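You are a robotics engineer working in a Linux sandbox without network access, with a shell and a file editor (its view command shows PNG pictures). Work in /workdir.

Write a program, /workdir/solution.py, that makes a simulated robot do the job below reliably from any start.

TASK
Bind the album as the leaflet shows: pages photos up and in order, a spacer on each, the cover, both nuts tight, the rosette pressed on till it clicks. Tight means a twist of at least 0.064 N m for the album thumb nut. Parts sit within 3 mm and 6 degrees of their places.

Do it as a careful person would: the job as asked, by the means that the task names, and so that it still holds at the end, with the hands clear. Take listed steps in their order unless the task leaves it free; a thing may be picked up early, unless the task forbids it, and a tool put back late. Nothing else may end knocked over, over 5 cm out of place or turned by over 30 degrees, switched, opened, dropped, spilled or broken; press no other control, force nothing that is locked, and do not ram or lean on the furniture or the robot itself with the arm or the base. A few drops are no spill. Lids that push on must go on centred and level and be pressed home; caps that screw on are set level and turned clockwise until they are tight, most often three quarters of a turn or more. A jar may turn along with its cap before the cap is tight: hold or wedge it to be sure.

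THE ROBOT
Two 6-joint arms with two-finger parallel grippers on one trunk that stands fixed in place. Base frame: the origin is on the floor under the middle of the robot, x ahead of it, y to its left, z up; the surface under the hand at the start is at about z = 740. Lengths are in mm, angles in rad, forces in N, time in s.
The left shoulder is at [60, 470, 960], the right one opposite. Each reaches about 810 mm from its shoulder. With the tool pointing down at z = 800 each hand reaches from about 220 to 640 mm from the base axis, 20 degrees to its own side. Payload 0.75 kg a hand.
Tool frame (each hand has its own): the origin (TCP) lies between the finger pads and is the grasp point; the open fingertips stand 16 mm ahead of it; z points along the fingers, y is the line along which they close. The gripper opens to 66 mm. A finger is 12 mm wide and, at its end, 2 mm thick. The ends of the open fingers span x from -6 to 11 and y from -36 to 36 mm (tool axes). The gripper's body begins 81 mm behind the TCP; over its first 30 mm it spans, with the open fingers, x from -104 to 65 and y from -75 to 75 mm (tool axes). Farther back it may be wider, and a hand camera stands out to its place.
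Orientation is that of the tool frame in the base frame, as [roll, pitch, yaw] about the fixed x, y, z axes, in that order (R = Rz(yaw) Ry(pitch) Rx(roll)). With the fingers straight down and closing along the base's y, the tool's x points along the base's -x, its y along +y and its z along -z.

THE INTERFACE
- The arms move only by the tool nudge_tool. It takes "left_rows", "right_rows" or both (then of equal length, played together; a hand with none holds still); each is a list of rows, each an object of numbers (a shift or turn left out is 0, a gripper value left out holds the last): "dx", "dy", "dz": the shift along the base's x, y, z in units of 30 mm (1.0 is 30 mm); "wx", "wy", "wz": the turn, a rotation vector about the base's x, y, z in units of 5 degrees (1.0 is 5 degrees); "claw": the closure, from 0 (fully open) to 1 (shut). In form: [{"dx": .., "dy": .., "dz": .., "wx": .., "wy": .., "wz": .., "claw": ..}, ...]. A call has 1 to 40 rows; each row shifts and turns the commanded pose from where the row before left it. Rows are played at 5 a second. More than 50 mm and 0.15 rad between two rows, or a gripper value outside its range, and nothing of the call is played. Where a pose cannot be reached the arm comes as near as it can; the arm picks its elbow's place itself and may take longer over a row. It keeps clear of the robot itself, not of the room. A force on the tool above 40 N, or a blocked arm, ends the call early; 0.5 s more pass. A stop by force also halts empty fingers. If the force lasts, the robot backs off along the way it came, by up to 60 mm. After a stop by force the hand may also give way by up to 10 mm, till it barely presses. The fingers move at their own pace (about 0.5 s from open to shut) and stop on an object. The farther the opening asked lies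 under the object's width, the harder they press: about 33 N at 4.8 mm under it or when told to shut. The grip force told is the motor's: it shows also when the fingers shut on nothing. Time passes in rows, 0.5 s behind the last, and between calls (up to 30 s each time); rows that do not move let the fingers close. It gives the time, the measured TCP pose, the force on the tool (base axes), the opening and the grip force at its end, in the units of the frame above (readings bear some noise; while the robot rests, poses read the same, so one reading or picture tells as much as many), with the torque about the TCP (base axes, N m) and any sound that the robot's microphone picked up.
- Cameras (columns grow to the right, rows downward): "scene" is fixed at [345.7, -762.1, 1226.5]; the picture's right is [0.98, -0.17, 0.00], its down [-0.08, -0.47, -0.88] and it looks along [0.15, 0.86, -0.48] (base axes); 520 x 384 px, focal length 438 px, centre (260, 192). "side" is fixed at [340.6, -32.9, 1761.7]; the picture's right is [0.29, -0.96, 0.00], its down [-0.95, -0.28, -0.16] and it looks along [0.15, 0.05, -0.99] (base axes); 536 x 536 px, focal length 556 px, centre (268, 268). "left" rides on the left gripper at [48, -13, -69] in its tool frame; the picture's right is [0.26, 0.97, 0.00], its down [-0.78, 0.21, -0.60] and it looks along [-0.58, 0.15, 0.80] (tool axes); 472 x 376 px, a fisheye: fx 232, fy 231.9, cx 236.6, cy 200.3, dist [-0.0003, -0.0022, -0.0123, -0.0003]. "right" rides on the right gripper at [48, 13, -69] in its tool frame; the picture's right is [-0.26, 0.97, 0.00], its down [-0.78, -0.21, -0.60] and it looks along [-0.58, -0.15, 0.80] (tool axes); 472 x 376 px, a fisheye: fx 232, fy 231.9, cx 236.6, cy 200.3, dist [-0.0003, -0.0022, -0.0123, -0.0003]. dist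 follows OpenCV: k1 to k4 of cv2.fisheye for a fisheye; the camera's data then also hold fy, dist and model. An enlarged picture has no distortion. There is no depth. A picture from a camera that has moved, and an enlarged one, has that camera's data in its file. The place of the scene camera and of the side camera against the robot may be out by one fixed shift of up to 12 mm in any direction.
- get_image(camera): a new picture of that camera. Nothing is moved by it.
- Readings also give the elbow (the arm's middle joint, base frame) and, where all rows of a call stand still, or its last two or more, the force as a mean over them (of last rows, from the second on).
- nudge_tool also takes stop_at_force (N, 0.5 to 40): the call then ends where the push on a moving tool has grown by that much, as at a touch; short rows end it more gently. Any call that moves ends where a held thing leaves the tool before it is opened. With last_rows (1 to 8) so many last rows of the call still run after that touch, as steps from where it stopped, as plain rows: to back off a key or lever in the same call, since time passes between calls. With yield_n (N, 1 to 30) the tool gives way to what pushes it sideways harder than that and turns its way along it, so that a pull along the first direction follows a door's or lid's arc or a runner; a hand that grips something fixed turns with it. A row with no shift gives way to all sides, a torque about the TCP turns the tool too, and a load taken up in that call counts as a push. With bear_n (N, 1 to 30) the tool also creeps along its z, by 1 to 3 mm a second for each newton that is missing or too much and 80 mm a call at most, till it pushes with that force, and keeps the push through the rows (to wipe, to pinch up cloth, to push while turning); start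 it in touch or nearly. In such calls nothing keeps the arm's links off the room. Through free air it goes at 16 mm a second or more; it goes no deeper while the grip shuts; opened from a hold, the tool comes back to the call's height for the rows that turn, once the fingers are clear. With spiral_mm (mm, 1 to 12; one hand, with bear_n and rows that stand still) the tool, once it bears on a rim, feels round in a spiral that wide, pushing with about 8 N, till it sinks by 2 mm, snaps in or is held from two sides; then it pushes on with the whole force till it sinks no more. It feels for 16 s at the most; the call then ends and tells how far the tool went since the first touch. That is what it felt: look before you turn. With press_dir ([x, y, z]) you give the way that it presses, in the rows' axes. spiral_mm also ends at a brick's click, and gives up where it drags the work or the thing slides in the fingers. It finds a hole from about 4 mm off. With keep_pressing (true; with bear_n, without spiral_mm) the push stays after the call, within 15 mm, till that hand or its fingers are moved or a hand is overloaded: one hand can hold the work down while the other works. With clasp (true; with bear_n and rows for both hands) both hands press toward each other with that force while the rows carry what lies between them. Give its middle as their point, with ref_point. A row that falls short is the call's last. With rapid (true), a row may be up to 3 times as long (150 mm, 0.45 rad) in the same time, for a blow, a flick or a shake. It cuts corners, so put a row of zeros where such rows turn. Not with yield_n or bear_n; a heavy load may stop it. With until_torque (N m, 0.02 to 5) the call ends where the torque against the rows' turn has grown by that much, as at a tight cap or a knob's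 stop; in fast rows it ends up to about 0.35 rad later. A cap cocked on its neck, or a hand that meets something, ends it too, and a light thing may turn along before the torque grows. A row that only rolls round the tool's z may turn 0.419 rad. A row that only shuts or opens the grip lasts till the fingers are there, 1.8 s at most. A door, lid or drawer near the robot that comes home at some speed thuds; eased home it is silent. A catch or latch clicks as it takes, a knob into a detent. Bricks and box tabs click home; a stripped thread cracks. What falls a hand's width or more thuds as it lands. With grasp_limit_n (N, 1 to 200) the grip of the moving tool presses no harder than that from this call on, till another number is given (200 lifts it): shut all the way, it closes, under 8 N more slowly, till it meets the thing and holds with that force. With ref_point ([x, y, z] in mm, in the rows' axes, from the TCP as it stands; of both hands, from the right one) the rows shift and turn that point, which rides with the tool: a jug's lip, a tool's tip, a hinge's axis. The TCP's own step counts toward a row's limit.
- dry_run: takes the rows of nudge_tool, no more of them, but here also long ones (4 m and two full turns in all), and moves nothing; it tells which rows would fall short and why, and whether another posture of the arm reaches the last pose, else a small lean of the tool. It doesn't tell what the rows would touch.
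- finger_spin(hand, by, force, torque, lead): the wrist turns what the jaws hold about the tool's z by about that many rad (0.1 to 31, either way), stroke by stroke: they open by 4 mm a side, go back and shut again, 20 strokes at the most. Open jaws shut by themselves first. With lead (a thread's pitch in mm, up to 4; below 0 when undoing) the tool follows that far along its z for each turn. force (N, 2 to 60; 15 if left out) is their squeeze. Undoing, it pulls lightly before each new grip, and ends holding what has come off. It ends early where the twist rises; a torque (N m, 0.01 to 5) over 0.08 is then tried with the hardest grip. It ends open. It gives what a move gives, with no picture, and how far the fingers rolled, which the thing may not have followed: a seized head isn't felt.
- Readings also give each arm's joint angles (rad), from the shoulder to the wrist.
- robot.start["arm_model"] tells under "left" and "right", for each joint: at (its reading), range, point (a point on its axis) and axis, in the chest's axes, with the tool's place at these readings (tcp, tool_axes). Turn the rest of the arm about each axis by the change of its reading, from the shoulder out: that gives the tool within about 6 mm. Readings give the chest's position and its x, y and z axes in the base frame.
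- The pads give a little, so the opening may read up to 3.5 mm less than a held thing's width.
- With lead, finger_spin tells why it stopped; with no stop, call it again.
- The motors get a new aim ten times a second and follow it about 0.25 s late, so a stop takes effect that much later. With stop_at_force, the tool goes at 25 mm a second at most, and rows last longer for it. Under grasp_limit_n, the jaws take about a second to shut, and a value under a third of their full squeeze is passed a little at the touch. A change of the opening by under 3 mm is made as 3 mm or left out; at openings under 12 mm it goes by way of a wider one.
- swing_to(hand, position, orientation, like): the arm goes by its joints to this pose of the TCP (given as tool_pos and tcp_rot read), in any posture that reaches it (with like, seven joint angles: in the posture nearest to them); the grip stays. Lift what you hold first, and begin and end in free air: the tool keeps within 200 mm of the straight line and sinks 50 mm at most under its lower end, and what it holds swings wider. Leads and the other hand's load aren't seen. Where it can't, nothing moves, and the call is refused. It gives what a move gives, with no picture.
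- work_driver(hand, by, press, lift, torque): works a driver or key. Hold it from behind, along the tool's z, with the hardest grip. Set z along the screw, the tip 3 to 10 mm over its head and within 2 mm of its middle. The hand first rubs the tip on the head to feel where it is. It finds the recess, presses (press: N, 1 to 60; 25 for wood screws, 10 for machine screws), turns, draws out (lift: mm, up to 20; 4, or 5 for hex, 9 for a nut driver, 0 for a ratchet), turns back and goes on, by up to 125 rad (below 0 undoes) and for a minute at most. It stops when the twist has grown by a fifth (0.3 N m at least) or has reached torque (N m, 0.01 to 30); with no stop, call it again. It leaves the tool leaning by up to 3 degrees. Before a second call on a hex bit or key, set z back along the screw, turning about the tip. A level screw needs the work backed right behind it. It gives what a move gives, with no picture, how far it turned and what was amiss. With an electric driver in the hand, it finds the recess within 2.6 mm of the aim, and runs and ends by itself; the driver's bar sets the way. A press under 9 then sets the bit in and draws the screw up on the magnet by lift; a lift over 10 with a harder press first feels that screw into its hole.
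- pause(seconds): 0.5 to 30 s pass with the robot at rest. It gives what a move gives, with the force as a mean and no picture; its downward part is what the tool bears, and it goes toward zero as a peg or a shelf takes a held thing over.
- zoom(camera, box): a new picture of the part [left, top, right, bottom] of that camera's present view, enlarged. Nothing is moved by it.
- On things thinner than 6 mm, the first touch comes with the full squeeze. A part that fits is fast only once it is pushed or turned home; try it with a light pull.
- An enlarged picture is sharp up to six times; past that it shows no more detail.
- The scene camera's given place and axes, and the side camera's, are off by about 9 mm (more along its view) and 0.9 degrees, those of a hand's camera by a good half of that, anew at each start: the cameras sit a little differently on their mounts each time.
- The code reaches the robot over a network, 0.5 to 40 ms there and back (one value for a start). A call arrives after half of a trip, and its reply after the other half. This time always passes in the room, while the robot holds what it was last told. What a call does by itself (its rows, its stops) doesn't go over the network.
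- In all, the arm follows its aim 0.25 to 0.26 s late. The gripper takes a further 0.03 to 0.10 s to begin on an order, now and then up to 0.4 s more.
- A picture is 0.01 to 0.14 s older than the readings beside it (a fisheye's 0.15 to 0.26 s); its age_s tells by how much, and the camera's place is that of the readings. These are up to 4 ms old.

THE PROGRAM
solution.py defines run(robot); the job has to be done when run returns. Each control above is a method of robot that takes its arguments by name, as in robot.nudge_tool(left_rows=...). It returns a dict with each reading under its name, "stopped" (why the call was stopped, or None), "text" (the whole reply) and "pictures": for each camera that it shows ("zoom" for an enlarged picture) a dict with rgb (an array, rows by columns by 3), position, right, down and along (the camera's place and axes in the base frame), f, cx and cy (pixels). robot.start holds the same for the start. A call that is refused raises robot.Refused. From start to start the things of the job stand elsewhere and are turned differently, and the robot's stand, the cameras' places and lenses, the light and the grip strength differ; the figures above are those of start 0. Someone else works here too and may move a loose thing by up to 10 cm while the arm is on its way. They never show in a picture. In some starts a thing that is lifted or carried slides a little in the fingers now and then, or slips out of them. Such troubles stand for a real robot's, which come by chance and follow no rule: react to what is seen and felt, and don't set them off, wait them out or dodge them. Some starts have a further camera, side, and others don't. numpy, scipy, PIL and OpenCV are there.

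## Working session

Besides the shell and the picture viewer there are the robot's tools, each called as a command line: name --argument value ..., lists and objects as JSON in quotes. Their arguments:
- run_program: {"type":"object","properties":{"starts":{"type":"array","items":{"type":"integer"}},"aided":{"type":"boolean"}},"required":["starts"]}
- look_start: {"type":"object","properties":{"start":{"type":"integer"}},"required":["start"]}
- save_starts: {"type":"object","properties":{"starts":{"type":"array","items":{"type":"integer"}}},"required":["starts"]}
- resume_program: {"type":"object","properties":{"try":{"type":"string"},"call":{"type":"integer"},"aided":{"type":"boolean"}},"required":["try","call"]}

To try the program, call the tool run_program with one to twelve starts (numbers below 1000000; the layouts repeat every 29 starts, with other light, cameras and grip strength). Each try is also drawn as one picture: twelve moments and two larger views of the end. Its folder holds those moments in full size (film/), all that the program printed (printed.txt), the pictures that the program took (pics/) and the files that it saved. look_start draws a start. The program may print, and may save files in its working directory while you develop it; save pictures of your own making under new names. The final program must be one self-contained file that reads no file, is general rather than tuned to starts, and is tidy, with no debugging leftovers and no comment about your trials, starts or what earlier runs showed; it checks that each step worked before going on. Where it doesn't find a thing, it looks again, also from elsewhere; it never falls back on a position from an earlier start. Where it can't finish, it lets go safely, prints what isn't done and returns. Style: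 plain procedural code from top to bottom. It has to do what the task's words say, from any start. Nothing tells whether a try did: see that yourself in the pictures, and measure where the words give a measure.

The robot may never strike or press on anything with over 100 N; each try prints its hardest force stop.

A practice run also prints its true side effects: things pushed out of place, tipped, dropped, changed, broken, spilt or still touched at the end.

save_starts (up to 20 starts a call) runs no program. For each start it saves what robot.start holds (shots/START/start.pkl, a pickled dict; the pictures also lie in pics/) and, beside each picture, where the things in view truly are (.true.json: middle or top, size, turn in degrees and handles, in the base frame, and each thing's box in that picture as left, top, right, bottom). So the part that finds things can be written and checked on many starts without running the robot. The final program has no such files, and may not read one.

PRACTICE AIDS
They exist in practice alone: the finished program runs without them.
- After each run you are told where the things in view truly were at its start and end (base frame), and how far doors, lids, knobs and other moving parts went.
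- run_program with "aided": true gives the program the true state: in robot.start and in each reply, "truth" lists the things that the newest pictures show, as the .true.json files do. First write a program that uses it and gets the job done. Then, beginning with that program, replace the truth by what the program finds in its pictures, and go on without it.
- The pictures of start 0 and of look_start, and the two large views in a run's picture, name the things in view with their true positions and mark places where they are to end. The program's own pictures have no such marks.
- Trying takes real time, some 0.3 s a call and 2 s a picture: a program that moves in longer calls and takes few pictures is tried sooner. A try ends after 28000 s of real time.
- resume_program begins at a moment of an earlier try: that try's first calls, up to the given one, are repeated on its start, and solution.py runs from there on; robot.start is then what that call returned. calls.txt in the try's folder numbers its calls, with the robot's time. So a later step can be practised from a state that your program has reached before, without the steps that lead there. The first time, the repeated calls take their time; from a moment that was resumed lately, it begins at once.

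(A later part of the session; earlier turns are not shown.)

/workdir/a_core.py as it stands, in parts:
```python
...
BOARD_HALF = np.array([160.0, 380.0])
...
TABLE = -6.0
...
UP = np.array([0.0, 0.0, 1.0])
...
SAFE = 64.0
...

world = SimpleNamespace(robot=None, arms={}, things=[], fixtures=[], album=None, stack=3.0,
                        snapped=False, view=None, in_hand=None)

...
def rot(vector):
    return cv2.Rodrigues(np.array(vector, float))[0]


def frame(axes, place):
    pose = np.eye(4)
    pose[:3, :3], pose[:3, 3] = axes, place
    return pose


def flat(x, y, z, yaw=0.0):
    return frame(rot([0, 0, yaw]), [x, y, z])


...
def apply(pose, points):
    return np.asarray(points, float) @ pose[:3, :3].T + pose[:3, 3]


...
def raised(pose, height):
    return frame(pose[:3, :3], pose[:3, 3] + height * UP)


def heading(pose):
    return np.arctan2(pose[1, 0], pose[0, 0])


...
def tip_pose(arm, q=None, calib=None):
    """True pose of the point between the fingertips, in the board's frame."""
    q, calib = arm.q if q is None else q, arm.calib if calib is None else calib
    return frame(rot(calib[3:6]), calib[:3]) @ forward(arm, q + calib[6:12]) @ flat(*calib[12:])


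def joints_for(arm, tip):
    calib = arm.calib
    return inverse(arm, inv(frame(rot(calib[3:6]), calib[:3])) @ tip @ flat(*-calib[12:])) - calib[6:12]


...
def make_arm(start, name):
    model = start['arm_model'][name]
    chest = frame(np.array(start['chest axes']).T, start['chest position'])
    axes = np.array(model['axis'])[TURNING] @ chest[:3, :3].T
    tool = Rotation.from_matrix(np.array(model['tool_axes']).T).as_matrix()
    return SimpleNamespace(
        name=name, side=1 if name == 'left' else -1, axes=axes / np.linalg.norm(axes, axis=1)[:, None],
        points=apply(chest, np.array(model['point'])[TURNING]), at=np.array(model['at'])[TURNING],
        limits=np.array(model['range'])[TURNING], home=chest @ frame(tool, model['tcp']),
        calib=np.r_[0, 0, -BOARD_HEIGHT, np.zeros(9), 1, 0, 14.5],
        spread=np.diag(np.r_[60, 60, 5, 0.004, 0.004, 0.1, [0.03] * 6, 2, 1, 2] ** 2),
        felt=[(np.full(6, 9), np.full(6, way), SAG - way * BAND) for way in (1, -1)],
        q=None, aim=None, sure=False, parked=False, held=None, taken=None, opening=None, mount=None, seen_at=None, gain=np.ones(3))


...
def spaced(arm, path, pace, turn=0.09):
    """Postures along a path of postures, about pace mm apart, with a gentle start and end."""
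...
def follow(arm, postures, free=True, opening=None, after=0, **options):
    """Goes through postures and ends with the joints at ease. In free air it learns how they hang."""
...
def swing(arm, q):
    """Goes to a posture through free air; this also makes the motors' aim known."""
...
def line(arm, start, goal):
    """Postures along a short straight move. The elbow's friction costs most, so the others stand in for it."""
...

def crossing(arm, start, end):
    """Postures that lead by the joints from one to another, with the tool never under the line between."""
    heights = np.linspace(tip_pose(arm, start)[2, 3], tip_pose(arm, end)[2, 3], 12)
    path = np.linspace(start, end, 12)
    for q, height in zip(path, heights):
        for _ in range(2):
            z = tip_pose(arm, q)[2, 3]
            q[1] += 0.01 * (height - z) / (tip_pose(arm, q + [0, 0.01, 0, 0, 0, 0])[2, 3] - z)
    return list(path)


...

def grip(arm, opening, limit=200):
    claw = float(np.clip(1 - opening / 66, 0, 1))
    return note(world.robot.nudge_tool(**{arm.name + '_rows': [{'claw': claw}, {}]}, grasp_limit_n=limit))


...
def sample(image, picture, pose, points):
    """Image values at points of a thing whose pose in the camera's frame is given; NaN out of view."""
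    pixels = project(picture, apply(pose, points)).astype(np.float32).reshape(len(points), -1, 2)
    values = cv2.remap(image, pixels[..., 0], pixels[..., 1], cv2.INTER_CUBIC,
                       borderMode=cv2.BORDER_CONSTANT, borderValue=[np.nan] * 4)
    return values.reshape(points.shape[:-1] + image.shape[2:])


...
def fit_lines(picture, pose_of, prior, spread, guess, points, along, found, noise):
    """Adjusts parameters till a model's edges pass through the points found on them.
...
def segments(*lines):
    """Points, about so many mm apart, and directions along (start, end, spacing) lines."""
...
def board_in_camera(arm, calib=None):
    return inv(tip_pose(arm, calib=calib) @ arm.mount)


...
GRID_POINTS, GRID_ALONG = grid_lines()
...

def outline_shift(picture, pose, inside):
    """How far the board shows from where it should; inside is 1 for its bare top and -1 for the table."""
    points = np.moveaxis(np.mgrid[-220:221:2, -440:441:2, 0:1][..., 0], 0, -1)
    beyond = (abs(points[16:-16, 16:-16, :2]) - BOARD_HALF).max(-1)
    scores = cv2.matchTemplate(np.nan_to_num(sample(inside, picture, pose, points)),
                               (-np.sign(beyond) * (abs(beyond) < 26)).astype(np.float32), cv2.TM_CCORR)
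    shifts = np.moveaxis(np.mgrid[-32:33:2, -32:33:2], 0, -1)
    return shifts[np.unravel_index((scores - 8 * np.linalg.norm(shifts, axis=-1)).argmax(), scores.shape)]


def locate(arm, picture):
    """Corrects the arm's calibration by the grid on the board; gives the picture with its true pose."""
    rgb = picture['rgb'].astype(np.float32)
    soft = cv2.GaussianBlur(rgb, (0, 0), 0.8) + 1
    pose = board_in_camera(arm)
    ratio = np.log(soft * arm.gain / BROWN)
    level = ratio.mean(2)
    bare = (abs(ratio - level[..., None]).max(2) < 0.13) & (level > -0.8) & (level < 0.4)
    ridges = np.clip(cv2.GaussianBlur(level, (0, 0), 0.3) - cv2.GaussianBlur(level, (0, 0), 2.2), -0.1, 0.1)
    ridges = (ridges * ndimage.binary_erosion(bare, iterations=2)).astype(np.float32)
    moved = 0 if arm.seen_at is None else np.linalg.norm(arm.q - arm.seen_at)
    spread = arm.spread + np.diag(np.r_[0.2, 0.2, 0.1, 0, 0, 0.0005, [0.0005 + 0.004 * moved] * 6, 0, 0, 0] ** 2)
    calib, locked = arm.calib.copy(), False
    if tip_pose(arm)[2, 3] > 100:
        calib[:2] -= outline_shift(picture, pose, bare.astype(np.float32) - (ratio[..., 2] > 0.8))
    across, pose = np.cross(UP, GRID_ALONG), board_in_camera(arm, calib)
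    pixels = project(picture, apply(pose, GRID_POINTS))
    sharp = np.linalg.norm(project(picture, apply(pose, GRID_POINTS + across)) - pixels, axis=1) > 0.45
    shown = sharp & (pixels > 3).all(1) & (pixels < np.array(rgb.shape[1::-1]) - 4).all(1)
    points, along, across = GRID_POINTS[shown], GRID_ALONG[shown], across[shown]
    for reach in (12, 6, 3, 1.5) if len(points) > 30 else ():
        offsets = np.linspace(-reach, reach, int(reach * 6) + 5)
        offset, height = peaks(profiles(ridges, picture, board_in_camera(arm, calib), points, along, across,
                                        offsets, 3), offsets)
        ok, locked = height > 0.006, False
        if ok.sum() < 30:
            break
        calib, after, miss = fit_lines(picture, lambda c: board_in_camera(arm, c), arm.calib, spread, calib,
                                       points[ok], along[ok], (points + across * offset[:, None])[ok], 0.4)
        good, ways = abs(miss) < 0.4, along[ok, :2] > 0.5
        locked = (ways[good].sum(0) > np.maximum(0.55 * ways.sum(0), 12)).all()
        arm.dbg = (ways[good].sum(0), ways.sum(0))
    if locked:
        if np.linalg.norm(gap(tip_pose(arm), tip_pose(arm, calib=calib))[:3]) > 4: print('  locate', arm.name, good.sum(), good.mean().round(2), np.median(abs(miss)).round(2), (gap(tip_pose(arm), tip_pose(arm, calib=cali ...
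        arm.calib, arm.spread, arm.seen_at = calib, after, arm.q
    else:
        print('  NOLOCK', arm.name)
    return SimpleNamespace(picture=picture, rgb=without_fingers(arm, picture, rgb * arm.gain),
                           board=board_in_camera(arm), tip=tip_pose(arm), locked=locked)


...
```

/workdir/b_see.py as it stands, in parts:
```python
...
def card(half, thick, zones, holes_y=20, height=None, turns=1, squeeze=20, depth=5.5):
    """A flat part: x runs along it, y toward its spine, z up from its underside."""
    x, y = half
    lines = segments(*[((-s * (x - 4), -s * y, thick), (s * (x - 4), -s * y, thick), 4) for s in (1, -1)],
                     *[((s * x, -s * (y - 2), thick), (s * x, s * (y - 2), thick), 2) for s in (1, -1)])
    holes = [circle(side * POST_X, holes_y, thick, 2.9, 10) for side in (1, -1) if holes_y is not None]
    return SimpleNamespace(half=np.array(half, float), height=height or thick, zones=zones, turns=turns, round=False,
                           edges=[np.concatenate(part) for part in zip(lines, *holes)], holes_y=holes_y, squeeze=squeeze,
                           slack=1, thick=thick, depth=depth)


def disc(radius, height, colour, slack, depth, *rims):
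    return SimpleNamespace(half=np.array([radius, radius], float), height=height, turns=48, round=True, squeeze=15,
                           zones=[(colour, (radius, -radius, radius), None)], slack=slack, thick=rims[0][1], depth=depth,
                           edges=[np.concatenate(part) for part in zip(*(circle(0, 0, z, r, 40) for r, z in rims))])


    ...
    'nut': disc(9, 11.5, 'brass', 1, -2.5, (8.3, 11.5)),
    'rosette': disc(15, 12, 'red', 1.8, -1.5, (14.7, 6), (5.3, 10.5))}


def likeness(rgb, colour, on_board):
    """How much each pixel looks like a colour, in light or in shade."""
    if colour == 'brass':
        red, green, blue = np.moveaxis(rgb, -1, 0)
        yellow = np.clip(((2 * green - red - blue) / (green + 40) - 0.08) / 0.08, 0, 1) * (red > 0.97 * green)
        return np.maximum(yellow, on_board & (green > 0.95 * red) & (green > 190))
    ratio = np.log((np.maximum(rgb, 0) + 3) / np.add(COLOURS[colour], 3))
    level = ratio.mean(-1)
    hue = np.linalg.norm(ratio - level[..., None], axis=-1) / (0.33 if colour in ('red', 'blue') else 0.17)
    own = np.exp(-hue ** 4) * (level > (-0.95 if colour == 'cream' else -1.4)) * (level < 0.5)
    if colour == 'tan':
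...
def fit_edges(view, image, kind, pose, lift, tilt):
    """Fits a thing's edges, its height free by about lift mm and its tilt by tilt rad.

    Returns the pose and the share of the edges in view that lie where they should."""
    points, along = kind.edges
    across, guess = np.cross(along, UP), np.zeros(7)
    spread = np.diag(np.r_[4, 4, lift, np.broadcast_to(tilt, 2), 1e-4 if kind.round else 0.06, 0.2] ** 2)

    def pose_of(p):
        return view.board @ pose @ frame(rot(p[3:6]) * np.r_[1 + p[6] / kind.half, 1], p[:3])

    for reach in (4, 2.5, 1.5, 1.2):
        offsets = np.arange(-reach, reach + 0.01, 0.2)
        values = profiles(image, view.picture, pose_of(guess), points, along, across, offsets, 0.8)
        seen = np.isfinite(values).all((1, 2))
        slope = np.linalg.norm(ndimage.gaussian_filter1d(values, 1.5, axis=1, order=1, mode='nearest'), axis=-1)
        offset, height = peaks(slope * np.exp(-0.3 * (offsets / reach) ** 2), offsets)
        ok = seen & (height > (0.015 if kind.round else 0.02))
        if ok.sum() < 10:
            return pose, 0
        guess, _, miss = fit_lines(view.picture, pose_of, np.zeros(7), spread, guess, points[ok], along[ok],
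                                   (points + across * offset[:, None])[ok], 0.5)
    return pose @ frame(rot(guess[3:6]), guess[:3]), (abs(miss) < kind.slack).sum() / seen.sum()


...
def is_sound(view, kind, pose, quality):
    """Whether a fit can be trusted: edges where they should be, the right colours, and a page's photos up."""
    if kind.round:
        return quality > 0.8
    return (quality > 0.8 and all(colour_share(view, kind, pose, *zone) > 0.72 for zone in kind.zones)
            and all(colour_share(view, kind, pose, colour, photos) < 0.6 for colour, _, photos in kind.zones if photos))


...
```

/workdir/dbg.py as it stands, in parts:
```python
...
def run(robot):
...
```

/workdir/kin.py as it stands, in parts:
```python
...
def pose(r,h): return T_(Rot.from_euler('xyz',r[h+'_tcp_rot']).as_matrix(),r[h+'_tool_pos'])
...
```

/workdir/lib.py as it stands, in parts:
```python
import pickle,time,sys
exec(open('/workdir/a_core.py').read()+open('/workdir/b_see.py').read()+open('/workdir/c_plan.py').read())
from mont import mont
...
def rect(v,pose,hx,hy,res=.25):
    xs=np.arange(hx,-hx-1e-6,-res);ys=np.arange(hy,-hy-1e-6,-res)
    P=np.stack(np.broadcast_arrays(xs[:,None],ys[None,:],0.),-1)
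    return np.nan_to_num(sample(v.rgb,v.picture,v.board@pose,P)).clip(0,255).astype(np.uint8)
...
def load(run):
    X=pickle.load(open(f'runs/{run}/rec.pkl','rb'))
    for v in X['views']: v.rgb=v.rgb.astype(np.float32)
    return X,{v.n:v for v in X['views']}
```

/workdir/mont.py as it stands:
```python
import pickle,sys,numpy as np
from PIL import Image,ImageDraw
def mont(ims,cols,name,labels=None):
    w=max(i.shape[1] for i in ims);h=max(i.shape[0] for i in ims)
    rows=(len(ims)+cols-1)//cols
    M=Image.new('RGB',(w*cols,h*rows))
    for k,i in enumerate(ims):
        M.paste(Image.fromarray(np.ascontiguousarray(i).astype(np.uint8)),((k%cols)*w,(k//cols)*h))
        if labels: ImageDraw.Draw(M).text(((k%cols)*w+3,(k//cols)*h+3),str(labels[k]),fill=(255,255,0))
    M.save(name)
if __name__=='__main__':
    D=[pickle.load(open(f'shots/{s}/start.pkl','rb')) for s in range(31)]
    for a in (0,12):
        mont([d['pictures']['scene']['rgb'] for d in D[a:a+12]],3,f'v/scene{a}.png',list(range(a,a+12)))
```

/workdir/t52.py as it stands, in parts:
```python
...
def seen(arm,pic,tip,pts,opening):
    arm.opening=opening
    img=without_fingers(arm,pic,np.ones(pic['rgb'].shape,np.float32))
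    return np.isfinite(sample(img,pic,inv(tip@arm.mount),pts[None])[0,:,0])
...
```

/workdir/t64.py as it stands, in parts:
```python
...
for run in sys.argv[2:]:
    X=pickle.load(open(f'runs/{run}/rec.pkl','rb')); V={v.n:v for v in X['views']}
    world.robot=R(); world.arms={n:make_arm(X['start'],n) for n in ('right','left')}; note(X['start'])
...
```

View /workdir/v/b.png

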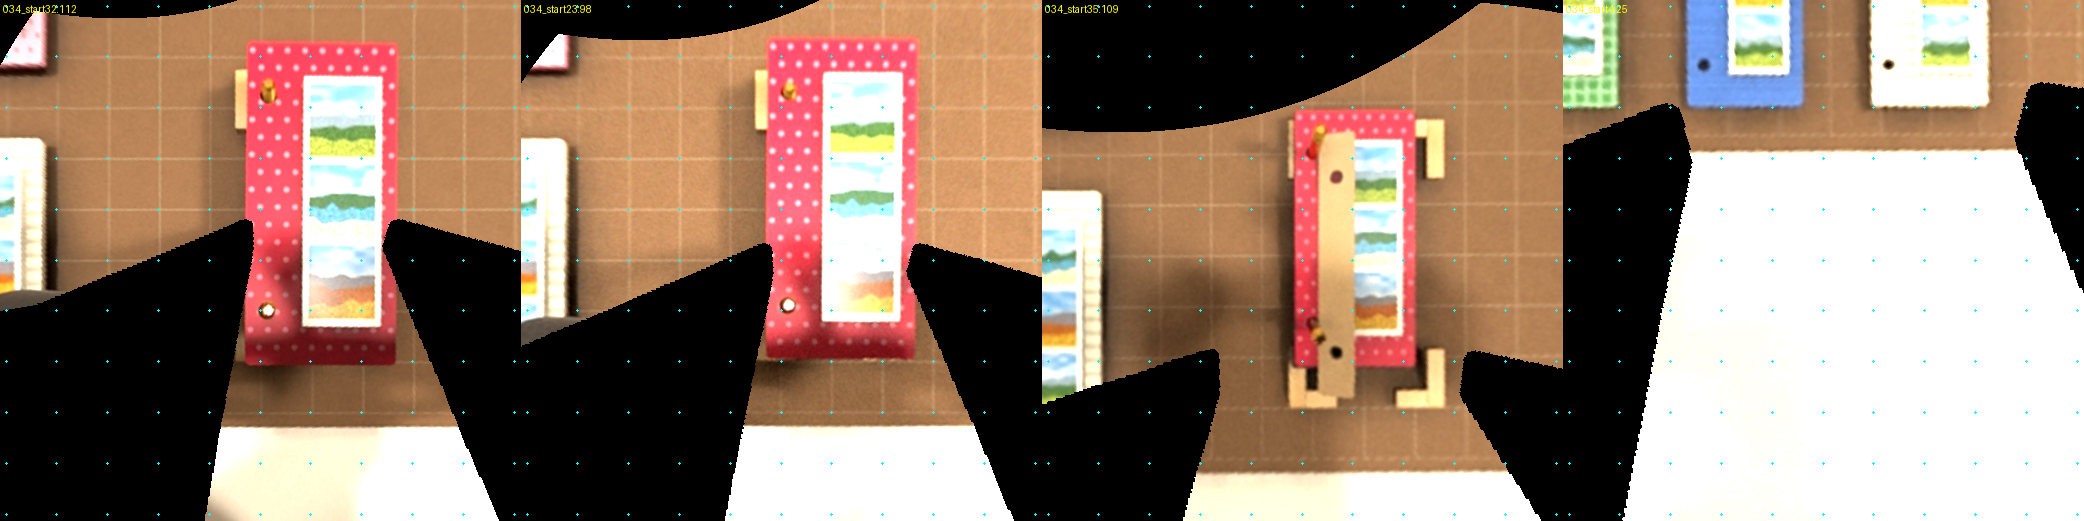

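```bash
cd /workdir && python3 - <<'E'
s=open('a_core.py').read()
old=s[s.index("        ok, locked = height > 0.006, False\n"):s.index("        arm.dbg =")]
new='''        ok, locked = height > 0.006, False
        ways, shifts = along[ok, :2] > 0.5, (across * offset[:, None])[ok]
        if ways.sum(0).min() < 12:
            break
        common = np.array([np.median(shifts[ways[:, 1], 0]), np.median(shifts[ways[:, 0], 1]), 0])
        calib[:3] -= common
        calib, after, miss = fit_lines(picture, lambda c: board_in_camera(arm, c), arm.calib, spread, calib,
                                       points[ok], along[ok], points[ok] + shifts - common, 0.4)
        good = abs(miss) < 0.4
        locked = (ways[good].sum(0) > np.maximum(0.55 * ways.sum(0), 12)).all()
'''
s=s.replace(old,new)
open('a_core.py','w').write(s)
E
python3 t64.py 130 034_start7 035_start4 034_start32 034_start23 034_start5 034_start37 034_start35 034_start19 035_start9 034_start4 034_start9 035_start5 | cut -c1-700
```

```text
034_start7 12 nolock 0 old 9 B1 | B1 | 25l159: d24 e33 [116, 180, 138, 195] | 28l145: d24 e26 [172, 264, 194, 283] | 41l43: d11 e20 [99, 134, 111, 147] | 45l72: d0 e20 [125, 196, 145, 207] | 48l41: d2 e24 [113, 153, 121, 167] | 52l72: d1 e24 [151, 212, 168, 223] | 55l40: d1 e24 [110, 151, 118, 163] | 59l73: d1 e24 [159, 214, 177, 228] | 62l41: d1 e24 [122, 151, 128, 162] | 66l73: d0 e24 [151, 203, 166, 223]
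035_start4 26 nolock 0 old 14 B1 | B1 | 25l159: d24 e32 [125, 190, 154, 202] | 28l153: d22 e24 [174, 297, 209, 303] | 44l64: d11 e21 [126, 187, 155, 201] | 48l94: d1 e21 [161, 252, 186, 258] | 51l68: d2 e28 [156, 228, 179, 234] | 54l40: d8 e51 [111, 160, 123, 164] | 58l95: d1 e49 [144, 225, 152, 229] | 61l33: d2 e56 [95, 138, 100, 144] | 68l33: d1 e55 [98, 150, 101, 151] | 86l99: d7 e25 [148, 229, 167, 238] | 97l92: d1 e25 [174, 239, 183, 246] | 108l94: d1 e25 [164, 240, 187, 251]
034_start32 130 nolock 2 old 0 B1 | B1 | 25l161: d6 e0 [112, 168, 146, 174] | 112l29:NO d0 e1 [20, 145, 115, 149] | 114l22:NO d0 e2 [3, 131, 24, 146] | 592l29: d12 e0 [161, 151, 172, 162] | 627l158: d6 e1 [136, 220, 159, 233]
034_start23 126 nolock 1 old 0 B1 | B1 | 25l161: d12 e13 [106, 145, 128, 168] | 28l166: d3 e5 [128, 186, 145, 224] | 98l34:NO d0 e2 [2, 121, 66, 148]
034_start5 130 nolock 0 old 0 B1 | B1
034_start37 19 nolock 0 old 0 B1 | B1
034_start35 130 nolock 19 old 2 B1 | B1 | 109l90:NO d0 e0 [4, 150, 13, 174] | 112l64:NO d0 e0 [3, 179, 17, 204] | 115l35:NO d0 e6 [3, 180, 12, 205] | 124l34:NO d0 e6 [4, 166, 12, 195] | 130l50:NO d0 e6 [2, 144, 21, 163] | 132l45:NO d0 e6 [12, 153, 16, 166] | 135l43:NO d0 e6 [5, 149, 13, 168] | 137l57:NO d0 e6 [4, 177, 13, 193] | 139l48:NO d0 e6 [4, 133, 18, 151] | 142l42:NO d0 e6 [5, 137, 21, 154] | 144l56:NO d0 e6 [5, 155, 17, 172] | 146l47:NO d0 e5 [7, 130, 21, 146]
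034_start19 130 nolock 0 old 0 B1 | B1 | 25l159: d10 e11 [116, 171, 145, 183] | 333r58: d6 e0 [173, 185, 190, 200] | 590l154: d16 e1 [223, 271, 250, 284] | 593l155: d13 e1 [241, 342, 255, 372] | 615l157: d10 e1 [132, 210, 155, 223] | 626l34: d10 e0 [116, 138, 130, 146] | 643l89: d6 e0 [222, 219, 243, 229] | 647l61: d6 e0 [195, 246, 212, 253]
035_start9 72 nolock 1 old 0 B1 | B1 | 336l161:NO d0 e3 [48, 99, 97, 144]
034_start4 128 nolock 0 old 1 B1 | B1 | 25l159: d23 e23 [134, 196, 153, 208] | 28l155: d23 e0 [175, 275, 192, 284] | 44l59: d10 e0 [141, 196, 167, 208] | 47l29: d9 e0 [108, 126, 111, 131] | 53l49: d7 e0 [130, 156, 142, 164] | 405l36: d7 e0 [113, 109, 117, 124]
034_start9 130 nolock 0 old 0 B1 | B1
035_start5 81 nolock 0 old 0 B1 | B1 | 354l162: d7 e0 [107, 120, 134, 129] | 362r159: d6 e0 [147, 176, 194, 186]
```

```bash
cd /workdir && cp a_core.py /tmp/a_core_keep.py && python3 - <<'E'
s=open('a_core.py').read()
s=s.replace("        calib[:3] -= common\n","        calib[:3] -= common\n        arm.log.append((reach, ways.sum(0), common[:2].round(1), np.percentile(shifts[ways[:, 0], 1],[10,30,50,70,90]).round(1),np.percentile(shifts[ways[:, 1], 0],[10,30,50,70,90]).round(1), (calib-arm.calib)[:3].round(1)))\n")
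s=s.replace("    across, pose = np.cross(UP, GRID_ALONG), board_in_camera(arm, calib)\n","    across, pose = np.cross(UP, GRID_ALONG), board_in_camera(arm, calib)\n    arm.log=[(calib-arm.calib)[:2]]\n")
open('a_core.py','w').write(s)
s=open('t64.py').read()
s=s.replace("        cnt+=1\n","        cnt+=1\n        if n==int(NN):\n            for l in arm.log: print(l)\n            break\n").replace("    X=pickle.load","    run,NN=run.split(':')\n    X=pickle.load")
open('t64b.py','w').write(s)
E
python3 t64b.py 130 034_start32:112 034_start4:25 034_start35:109 035_start9:336; cp /tmp/a_core_keep.py a_core.py
```

```text
[0. 0.]
(12, array([172, 178]), array([ 0.7, -1.6]), array([-6.4, -2.1, -1.6, -0.8,  6.9]), array([-1.5,  0.3,  0.7,  1.1,  6.5]), array([-0.7,  1.6,  0. ]))
(6, array([147, 163]), array([-0. , -0.1]), array([-1.7, -0.2, -0.1, -0. ,  2.7]), array([-0.5, -0.1, -0. ,  0. ,  0.1]), array([ 5.3, -0.1,  0.2]))
(3, array([128, 152]), array([-0. , -0.5]), array([-0.9, -0.6, -0.5, -0.4, -0.3]), array([-0.2, -0.1, -0. ,  0. ,  0.1]), array([-9.6,  2.1,  0. ]))
(1.5, array([115, 149]), array([-0.1, -0.6]), array([-0.8, -0.6, -0.6, -0.5, -0.4]), array([-0.2, -0.1, -0.1, -0. ,  0.1]), array([10. , -0.5,  0.1]))
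034_start32 24 nolock 1 old 0 B1 | B1 | 25l161: d6 e0 [112, 168, 146, 174] | 112l29:NO d0 e1 [20, 145, 115, 149]
[ 16. -14.]
(12, array([189, 239]), array([1.1, 7.4]), array([-9.9, -1.2,  7.4,  9.2, 11.2]), array([-1.6, -0.1,  1.1,  2. ,  6.1]), array([ 14.9, -21.4,   0. ]))
(6, array([205, 220]), array([-0. , -0.7]), array([-4.8, -1.4, -0.7, -0.2,  1.7]), array([-1. , -0.3, -0. ,  0.2,  1.4]), array([-95.4,  24.1,  -0.6]))
(3, array([164, 219]), array([ 0., -0.]), array([-0.9, -0.2, -0. ,  0.2,  0.6]), array([-0.5, -0.1,  0. ,  0.2,  0.7]), array([-114. ,   31.4,    3.1]))
(1.5, array([153, 208]), array([-0., -0.]), array([-0.7, -0.2, -0. ,  0.2,  0.5]), array([-0.4, -0.1, -0. ,  0.1,  0.5]), array([-114.8,   32. ,    3.6]))
034_start4 1 nolock 0 old 1 B1 | B1 | 25l159: d23 e23 [134, 196, 153, 208]
[0. 0.]
(12, array([185, 225]), array([ 2.6, -5.2]), array([-8.8, -5.5, -5.2, -5.1,  5.5]), array([-8.8,  2. ,  2.6,  2.9,  4.7]), array([-2.6,  5.2,  0. ]))
(6, array([166, 195]), array([ 0. , -0.5]), array([-2.3, -0.6, -0.5, -0.1,  1. ]), array([-1.1, -0.2,  0. ,  0.2,  0.8]), array([-17.2,   2.4,   1.8]))
(3, array([ 91, 187]), array([ 0. , -1.7]), array([-2.5, -2.2, -1.7, -1.1,  0.2]), array([-0.8, -0.3,  0. ,  0.4,  0.9]), array([5.1, 1.6, 0.4]))
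(1.5, array([ 13, 174]), array([-0. ,  0.4]), array([-0.9, -0.2,  0.4,  0.7,  1.3]), array([-0.5, -0.2, -0. ,  0.1,  0.3]), array([-7.5,  0.7,  0.1]))
034_start35 18 nolock 1 old 1 B1 | B1 | 109l90:NO d0 e0 [4, 150, 13, 174]
[  6. -14.]
(12, array([142, 236]), array([1.9, 9.2]), array([-8. ,  0.9,  9.2, 10.5, 11.2]), array([-2.8,  0.7,  1.9,  2.6,  4.1]), array([  4.1, -23.2,   0. ]))
(6, array([165, 199]), array([ 0.1, -0. ]), array([-4.2, -1.5, -0. ,  0.8,  2.2]), array([-2.7, -0.6,  0.1,  0.6,  2.6]), array([-1.5, -0.2,  0.3]))
(3, array([122, 182]), array([-0.1,  0.2]), array([-1.5, -0.5,  0.2,  0.8,  1.6]), array([-1.8, -0.5, -0.1,  0.4,  1.4]), array([-2.6, -0.2,  0.5]))
(1.5, array([ 97, 144]), array([-0. ,  0.1]), array([-0.9, -0.3,  0.1,  0.6,  1. ]), array([-0.8, -0.3, -0. ,  0.3,  0.9]), array([-5.4,  0.2,  0.6]))
035_start9 54 nolock 1 old 0 B1 | B1 | 336l161:NO d0 e3 [48, 99, 97, 144]
```

```bash
cd /workdir && sed -i 's/0.004, 0.004, 0.1, \[0.03\] \* 6, 2, 1, 2\]/0.004, 0.004, 0.1, 0.001, [0.03] * 5, 2, 1, 2]/' a_core.py && grep -n "spread=np.diag" a_core.py && cp a_core.py /tmp/a_core_keep.py && python3 - <<'E'
s=open('a_core.py').read()
s=s.replace("        calib[:3] -= common\n","        calib[:3] -= common\n        arm.log.append((reach, ways.sum(0), common[:2].round(1), np.percentile(shifts[ways[:, 0], 1],[10,30,50,70,90]).round(1),np.percentile(shifts[ways[:, 1], 0],[10,30,50,70,90]).round(1), (calib-arm.calib)[:3].round(1)))\n")
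s=s.replace("    across, pose = np.cross(UP, GRID_ALONG), board_in_camera(arm, calib)\n","    across, pose = np.cross(UP, GRID_ALONG), board_in_camera(arm, calib)\n    arm.log=[(calib-arm.calib)[:2]]\n")
open('a_core.py','w').write(s)
E
python3 t64b.py 130 034_start32:112 034_start4:25 034_start35:109 035_start9:336; cp /tmp/a_core_keep.py a_core.py
```

```text
161:        spread=np.diag(np.r_[60, 60, 5, 0.004, 0.004, 0.1, 0.001, [0.03] * 5, 2, 1, 2] ** 2),
[0. 0.]
(12, array([172, 179]), array([ 0.7, -1.6]), array([-6.4, -2.1, -1.6, -0.8,  6.9]), array([-1.4,  0.3,  0.7,  1.1,  6.7]), array([-0.7,  1.6,  0. ]))
(6, array([148, 163]), array([-0., -0.]), array([-1.9, -0.1, -0. ,  0.1,  2.7]), array([-0.5, -0.1, -0. ,  0. ,  0.1]), array([0.1, 0.5, 0.2]))
(3, array([129, 153]), array([-0., -0.]), array([-0.8, -0.1, -0. ,  0. ,  0.2]), array([-0.2, -0.1, -0. ,  0.1,  0.1]), array([0.1, 0.5, 0.1]))
(1.5, array([118, 151]), array([-0., -0.]), array([-0.3, -0.1, -0. ,  0. ,  0.2]), array([-0.2, -0.1, -0. ,  0.1,  0.1]), array([0.1, 0.5, 0.1]))
034_start32 24 nolock 0 old 0 B1 | B1 | 25l161: d6 e0 [112, 168, 147, 174]
[ 16. -14.]
(12, array([189, 238]), array([1.1, 7.2]), array([-10. ,  -1.2,   7.2,   9.1,  11.1]), array([-1.5, -0.1,  1.1,  2. ,  6.1]), array([ 14.9, -21.2,   0. ]))
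(6, array([194, 227]), array([0.1, 0. ]), array([-4.2, -1.9,  0. ,  1.3,  3.7]), array([-2.7, -0.6,  0.1,  0.8,  2.9]), array([-10.1,  10.9,  -0.6]))
(3, array([129, 211]), array([-0.1,  0.4]), array([-1.7, -0.3,  0.4,  1.1,  2. ]), array([-2.2, -0.5, -0.1,  0.3,  1.6]), array([-12.8,  12.8,   0.1]))
(1.5, array([ 92, 157]), array([-0.1,  0.2]), array([-0.9, -0.3,  0.2,  0.7,  1.1]), array([-0.9, -0.4, -0.1,  0.2,  0.7]), array([-13.4,  12.9,  -0.4]))
034_start4 1 nolock 1 old 1 B1 | B1 | 25l157:NO d0 e0 [47, 118, 92, 157]
[0. 0.]
(12, array([185, 225]), array([ 2.6, -5.2]), array([-8.8, -5.5, -5.2, -5. ,  5.5]), array([-8.8,  2. ,  2.6,  3. ,  4.7]), array([-2.6,  5.2,  0. ]))
(6, array([163, 196]), array([ 0.1, -0. ]), array([-2.7, -0.2, -0. ,  0.3,  1.4]), array([-1.7, -0.2,  0.1,  0.3,  0.7]), array([-2. ,  0.8,  1.8]))
(3, array([147, 184]), array([ 0., -0.]), array([-0.6, -0.1, -0. ,  0.2,  1. ]), array([-0.7, -0.2,  0. ,  0.2,  0.5]), array([-2.1,  1. ,  2.2]))
(1.5, array([135, 173]), array([ 0., -0.]), array([-0.3, -0.1, -0. ,  0.2,  0.8]), array([-0.5, -0.2,  0. ,  0.2,  0.4]), array([-2.1,  1.1,  2.2]))
034_start35 18 nolock 0 old 1 B1 | B1 | 109l90: d5 e5 [105, 140, 135, 173]
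[  6. -14.]
(12, array([141, 235]), array([1.9, 9.2]), array([-7.6,  1. ,  9.2, 10.5, 11.2]), array([-2. ,  0.7,  1.9,  2.6,  4.1]), array([  4.1, -23.2,   0. ]))
(6, array([166, 201]), array([ 0.1, -0. ]), array([-4.2, -1.5, -0. ,  0.8,  2.2]), array([-2.8, -0.6,  0.1,  0.6,  2.7]), array([-0.8, -0.3,  0.4]))
(3, array([121, 182]), array([-0.1,  0.2]), array([-1.4, -0.4,  0.2,  0.8,  1.6]), array([-1.8, -0.5, -0.1,  0.5,  1.4]), array([-0.8, -0.5,  0.5]))
(1.5, array([ 97, 143]), array([-0. ,  0.1]), array([-1. , -0.3,  0.1,  0.5,  1. ]), array([-0.8, -0.4, -0. ,  0.3,  0.9]), array([-0.9, -0.3,  0.6]))
035_start9 54 nolock 1 old 0 B1 | B1 | 336l161:NO d0 e3 [49, 99, 97, 143]
```

```bash
cd /workdir && python3 - <<'E'
s=open('a_core.py').read()
old=s[s.index("def outline_shift"):s.index("def locate")]
new='''def outline_shift(picture, pose, bare, white):
    """How far from its expected place the board shows, by where its bare top meets the white table."""
    corners = np.array([[1, 1, 0], [-1, 1, 0], [-1, -1, 0], [1, -1, 0], [1, 1, 0]]) * np.r_[BOARD_HALF, 0]
    points, along = segments(*[(a, b, 12) for a, b in zip(corners, corners[1:])])
    shifts, out = np.mgrid[-32:33:2, -32:33:2, 0:1].reshape(3, -1).T, 4 * np.cross(along, UP)
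    inside, outside = (sample(image.astype(np.float32), picture, pose, points + step + shifts[:, None])
                       for image, step in ((bare, -out), (white, out)))
    return shifts[(np.nansum(inside * outside, 1) - 0.1 * np.linalg.norm(shifts, axis=1)).argmax()]


'''
s=s.replace(old,new)
s=s.replace("calib[:2] -= outline_shift(picture, pose, bare.astype(np.float32) - (ratio[..., 2] > 0.8))","calib[:3] -= outline_shift(picture, pose, bare, ratio[..., 2] > 0.8)")
s=s.replace("if tip_pose(arm)[2, 3] > 100:","if tip_pose(arm)[2, 3] > 80:")
open('a_core.py','w').write(s)
E
python3 t64.py 130 034_start7 035_start4 034_start32 034_start23 034_start5 034_start37 034_start35 034_start19 035_start9 034_start4 034_start9 035_start5 | cut -c1-500
```

```text
034_start7 12 nolock 0 old 9 B1 | B1 | 25l160: d11 e25 [116, 179, 140, 192] | 28l145: d2 e26 [173, 270, 196, 284] | 41l43: d1 e20 [102, 135, 111, 144] | 45l73: d0 e20 [124, 196, 145, 206] | 48l41: d0 e24 [117, 152, 122, 168] | 52l72: d0 e24 [154, 212, 169, 224] | 55l40: d0 e24 [111, 151, 120, 163] | 59l73: d0 e24 [159, 213, 177, 228] | 62l41: d0 e24 [121, 149, 129, 163] | 66l73: d0 e24 [156, 202, 168, 221]
035_start4 26 nolock 0 old 14 B1 | B1 | 25l159: d15 e25 [125, 185, 152, 195] | 28l153: d2 e24 [187, 294, 213, 301] | 44l64: d0 e21 [128, 187, 147, 197] | 48l95: d0 e21 [159, 254, 186, 258] | 51l68: d0 e28 [155, 233, 179, 237] | 54l40: d1 e51 [114, 162, 124, 167] | 58l95: d1 e49 [143, 225, 154, 229] | 61l33: d1 e56 [95, 138, 102, 145] | 68l33: d0 e55 [98, 150, 101, 151] | 86l99: d1 e25 [146, 230, 171, 235] | 97l92: d0 e25 [172, 243, 183, 247] | 108l94: d0 e25 [168, 240, 191, 252]
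034_start32 130 nolock 0 old 0 B1 | B1 | 25l161: d6 e0 [112, 166, 146, 174] | 592l29: d12 e0 [161, 151, 173, 162] | 627l158: d6 e1 [138, 220, 160, 232]
034_start23 126 nolock 0 old 0 B1 | B1 | 25l161: d12 e13 [107, 146, 128, 165] | 28l166: d3 e5 [121, 184, 138, 218]
034_start5 130 nolock 0 old 0 B1 | B1
034_start37 19 nolock 0 old 0 B1 | B1
034_start35 130 nolock 1 old 2 B1 | B1 | 109l90: d5 e5 [105, 140, 136, 173] | 112l65: d3 e6 [132, 180, 163, 202] | 305r159:NO d0 e3 [26, 59, 51, 75]
034_start19 130 nolock 0 old 0 B1 | B1 | 25l159: d10 e11 [116, 168, 145, 179] | 590l154: d16 e1 [223, 272, 249, 284] | 593l155: d13 e1 [240, 339, 255, 370] | 615l157: d10 e1 [132, 210, 158, 224] | 626l34: d10 e0 [116, 138, 130, 146] | 643l89: d6 e0 [221, 222, 244, 235] | 647l61: d6 e0 [193, 246, 212, 253]
035_start9 72 nolock 0 old 0 B1 | B1
034_start4 128 nolock 0 old 1 B1 | B1 | 25l159: d13 e13 [133, 189, 154, 202]
034_start9 130 nolock 0 old 0 B1 | B1
035_start5 81 nolock 0 old 0 B1 | B1 | 354l162: d7 e0 [105, 120, 134, 128] | 384r158: d7 e0 [229, 314, 268, 332]
```

```bash
cd /workdir && python3 - <<'E'
s=open('a_core.py').read()
s=s.replace("        arm.dbg = (ways[good].sum(0), ways.sum(0))\n","")
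s=s.replace('''world = SimpleNamespace(robot=None, arms={}, things=[], fixtures=[], album=None, stack=3.0,
                        snapped=False, view=None, in_hand=None)''','''world = SimpleNamespace(robot=None, arms={}, things=[], fixtures=[], decoys=[], album=None, stack=3.0,
                        snapped=False, view=None, in_hand=None)''')
old=s[s.index("def crossing"):s.index("def grip(")]
new='''def crossing(arm, start, end, heights):
    """Postures that lead by the joints from one to another, with the fingertips at these heights."""
    path = np.linspace(start, end, len(heights))
    for q, height in zip(path, heights):
        for _ in range(2):
            z = tip_pose(arm, q)[2, 3]
            q[1] += 0.01 * (height - z) / (tip_pose(arm, q + [0, 0.01, 0, 0, 0, 0])[2, 3] - z)
    return list(path)


def travel(arm, goal, height=SAFE, opening=None):
    """Rises to a safe height, crosses over and comes down on a pose. A load is carried low, in case it falls."""
    if not arm.sure:
        here = tip_pose(arm)
        follow(arm, spaced(arm, line(arm, arm.q, raised(here, max(height + 30 - here[2, 3], 0))), 12))
        swing(arm, arm.q)
    here, end = tip_pose(arm), joints_for(arm, goal)
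    if arm.held is None:
        heights, pace = np.linspace(max(height, here[2, 3]), max(height, goal[2, 3] + 8), 12), 36
    else:
        heights, pace = carrying_heights(arm, crossing(arm, arm.q, end, np.full(12, 40))), 26
        heights[0], heights[-1] = max(heights[0], here[2, 3]), max(heights[-1], goal[2, 3] + 8)
    lift = line(arm, arm.q, raised(here, heights[0] - here[2, 3]))
    drop = line(arm, end, raised(goal, heights[-1] - goal[2, 3]))[::-1]
    rise = spaced(arm, lift, 12) if heights[0] > here[2, 3] + 3 else []
    follow(arm, rise + spaced(arm, crossing(arm, lift[-1], drop[0], heights), pace, 0.12) + spaced(arm, drop, 12),
           opening=opening, after=len(rise))
    if arm.sure:
        swing(arm, arm.aim)


'''
s=s.replace(old,new)
open('a_core.py','w').write(s)

s=open('b_see.py').read()
s=s.replace('''                           slack=1, thick=thick, depth=depth)''','''                           slack=1, thick=thick, depths=(depth, 0), offsets=(0, -12, -24, -34, 12, 24, 34))''')
s=s.replace('''slack=slack, thick=rims[0][1], depth=depth,
''','''slack=slack, thick=rims[0][1],
                           depths=(depth,), offsets=(0, -0.33 * radius, -0.6 * radius),
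''')
s=s.replace('''    'rosette': disc(15, 12, 'red', 1.8, -1.5, (14.7, 6), (5.3, 10.5))}
''','''    'rosette': disc(15, 12, 'red', 1.8, -1.5, (14.7, 6), (5.3, 10.5))}
FALLEN_NUT = SimpleNamespace(half=np.array([6.0, 9.0]), height=18, thick=9, turns=1, round=False, holes_y=None,
                             squeeze=15, depths=(-2,), offsets=(0,))


def underside(kind):
    """Points all over the underside of a kind of thing."""
    return np.mgrid[-1:1:41j, -1:1:15j, 0:1].reshape(3, -1).T * np.r_[kind.half, 0]


def ground_under(place):
    return 0.0 if (abs(place[:2]) < BOARD_HALF).all() else TABLE
''')
s=s.replace('''    return pose @ frame(rot(guess[3:6]), guess[:3]), (abs(miss) < kind.slack).sum() / seen.sum()''',
'''    shown = max(ok.sum(), 0.6 * seen.sum()) if kind.round else seen.sum()
    return pose @ frame(rot(guess[3:6]), guess[:3]), (abs(miss) < kind.slack).sum() / shown''')
s=s.replace('''    Returns the pose and the share of the edges in view that lie where they should."""''','''    Returns the pose and the share of the edges in view that lie where they should; glare may hide part of a rim."""''')
s=s.replace('''    """Whether a fit can be trusted: edges where they should be, the right colours, and a page's photos up."""
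    if kind.round:
        return quality > 0.8
    return (quality > 0.8 and all(''','''    """Whether a fit can be trusted: above ground, edges where they should be, the right colours, a page's photos up."""
    if kind.round:
        return quality > 0.8
    corner = min(apply(pose, underside(kind)), key=lambda point: point[2])
    return (quality > 0.8 and corner[2] > ground_under(corner) - 8
            and all(''')
s+='''

def find_fallen_nut(view, place):
    """The pose of a nut that lies on its side near a place, x toward its narrow foot; None if there is none."""
    plane, points = flat(*place), np.moveaxis(np.mgrid[-24:24.1:0.25, -24:24.1:0.25, 9:10][..., 0], 0, -1)
    rgb = sample(view.rgb, view.picture, view.board @ plane, points)
    brass = likeness(rgb, 'brass', np.bool_(place[2] >= 0)) > 0.5
    labels, count = ndimage.label(ndimage.binary_opening(
        ndimage.binary_fill_holes(ndimage.binary_closing(brass, iterations=3)), iterations=3))
    if not count:
        return None
    spots = points[labels == np.bincount(labels[labels > 0]).argmax()][:, :2]
    spreads, axes = np.linalg.eigh(np.cov(spots.T))
    foot = axes[:, 0] * np.sign(stats.skew(spots @ axes[:, 0]))
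    print('  fallen?', len(spots) / 16, np.sqrt(spreads).round(1), stats.skew(spots @ foot).round(2), foot.round(2), spots.mean(0).round(1))
    if 140 < len(spots) / 16 < 250 and spreads[0] < 0.65 * spreads[1]:
        return plane @ flat(*spots.mean(0), 0, np.arctan2(foot[1], foot[0]))
    return None
'''
open('b_see.py','w').write(s)
E
cat > t66.py <<'E'
from lib import *
X,V=load('034_start23')
for n in (456,460,463,479,502,525,535,539):
    p=find_fallen_nut(V[n],np.array([-36,-233,0.])); print(n,None if p is None else (p[:3,3],np.degrees(heading(p))))
for run in ('034_start4','034_start9','034_start5'):
    X,V=load(run)
    for v in X['views']:
        for name,g,a,r in v.fits:
            if name=='nut' and a==(3,0.04): print(run,v.n,r[0][1],end=''); find_fallen_nut(v,g[0][:3,3])
E
python3 t66.py
```

```text
  fallen? 145.4375 [3.2 3.7] 0.03 [0.97 0.24] [-4.2  0.1]
456 None
  fallen? 151.75 [3.2 3.9] 0.02 [1.   0.01] [-4.2 -0.2]
460 None
  fallen? 156.5 [3.2 4. ] 0.04 [ 1.   -0.05] [-4.3 -0.2]
463 (array([ -40.32, -233.23,    0.  ]), np.float64(-2.693713820774142))
  fallen? 146.0 [3.1 3.7] 0.04 [0.98 0.17] [-4.3  0.4]
479 None
  fallen? 151.8125 [3.2 3.8] 0.04 [0.99 0.15] [-4.3  0.1]
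502 None
  fallen? 153.5625 [3.2 3.9] 0.1 [1.   0.03] [-4.4  0.2]
525 None
  fallen? 145.1875 [3.1 3.7] 0.01 [-1.    0.07] [-4.1 -0.1]
535 None
  fallen? 151.6875 [3.2 3.8] 0.07 [1.   0.06] [-4.4 -0.2]
539 None
034_start4 376 0.975  fallen? 228.3125 [4.2 4.3] 0.02 [ 0.02 -1.  ] [ 1.1 -1.2]
034_start4 388 0.95  fallen? 225.25 [4.1 4.4] 0.03 [ 0.17 -0.99] [0.3 1.1]
034_start4 530 0.9  fallen? 236.875 [4.3 4.4] 0.0 [ 0.88 -0.47] [-0.1 -0.1]
034_start9 415 1.0  fallen? 251.0 [4.5 4.5] 0.0 [0.01 1.  ] [-0.   0.2]
034_start9 431 1.0  fallen? 230.625 [4.2 4.4] 0.05 [1.   0.09] [ 0.  -0.4]
034_start9 447 1.0  fallen? 232.4375 [4.2 4.4] 0.07 [ 1.  -0.1] [ 0.1 -0.5]
034_start9 593 1.0  fallen? 234.625 [4.3 4.4] 0.0 [-0.92  0.38] [0.5 0. ]
034_start9 617 0.475  fallen? 196.375 [2.7 6.2] 0.22 [-0.03  1.  ] [  4.1 -19.1]
034_start9 627 1.0  fallen? 281.375 [4.7 4.8] 0.04 [0.4  0.92] [-1.5  3.1]
034_start9 644 0.45  fallen? 23.9375 [1.2 1.6] 0.05 [ 0.98 -0.22] [  6.2 -20.6]
034_start9 655 0.775  fallen? 111.75 [3.2 3.7] 0.27 [ 0.93 -0.37] [-0.8  2.9]
034_start9 662 0.825  fallen? 111.875 [3.1 3.7] 0.37 [ 0.87 -0.5 ] [-0.9  3.2]
034_start9 671 0.6  fallen? 122.375 [3.  3.3] 0.1 [ 0.7  -0.72] [-12.8   4.9]
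034_start9 678 0.7  fallen? 121.875 [2.9 3.7] 0.01 [ 0.58 -0.81] [ 2.  -0.7]
034_start9 685 0.7  fallen? 124.6875 [2.9 3.6] 0.02 [ 0.63 -0.78] [ 1.8 -0.7]
034_start9 695 0.6  fallen? 135.9375 [3.1 3.6] 0.08 [ 0.66 -0.75] [-2.8 -1.3]
034_start9 702 0.65  fallen? 124.25 [3.1 3.3] 0.09 [ 0.75 -0.67] [-2.9 -1.7]
034_start9 713 0.625  fallen? 122.875 [2.9 3.6] 0.09 [-0.38  0.93] [-3.3 -1.8]
034_start9 721 0.625  fallen? 130.8125 [3.  3.6] 0.03 [ 0.72 -0.69] [-2.4 -1.1]
034_start5 301 1.0  fallen? 240.3125 [4.3 4.4] 0.01 [0.93 0.37] [ 0.4 -0.5]
034_start5 537 1.0  fallen? 92.9375 [2.5 5. ] 0.48 [-0.56  0.83] [ 4.  -3.4]
034_start5 590 0.4034_start5 600 0.625  fallen? 299.4375 [4.5 5.5] 0.08 [-0.99  0.12] [ 15.7 -13.6]
034_start5 609 1.0  fallen? 216.25 [4.1 4.3] 0.03 [ 0.81 -0.58] [-0.4  0.5]
```

```bash
cd /workdir && cat > t67.py <<'E'
from lib import *
X,V=load('034_start23')
ims=[]
for n in (456,460,535):
    v=V[n]
    I=rect(v,flat(-39,-233,9),16,16,.1).astype(np.float32)
    r,g,b=np.moveaxis(I,-1,0)
    m=likeness(I,'brass',np.True_)
    y=(g+8)/(b+8)
    ims+= [I.astype(np.uint8), np.repeat((m*255).astype(np.uint8)[...,None],3,2), np.repeat(np.clip((y-1.2)*200,0,255).astype(np.uint8)[...,None],3,2)]
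    if n==456: print(I[170,60:100:4].astype(int).tolist())
mont(ims,6,'v/b.png',list('abcdefghi'))
E
python3 t67.py
```

```text
[[75, 53, 34], [78, 53, 31], [84, 55, 27], [91, 57, 23], [97, 60, 19], [102, 64, 16], [107, 68, 17], [113, 74, 22], [115, 76, 21], [119, 80, 22]]
```

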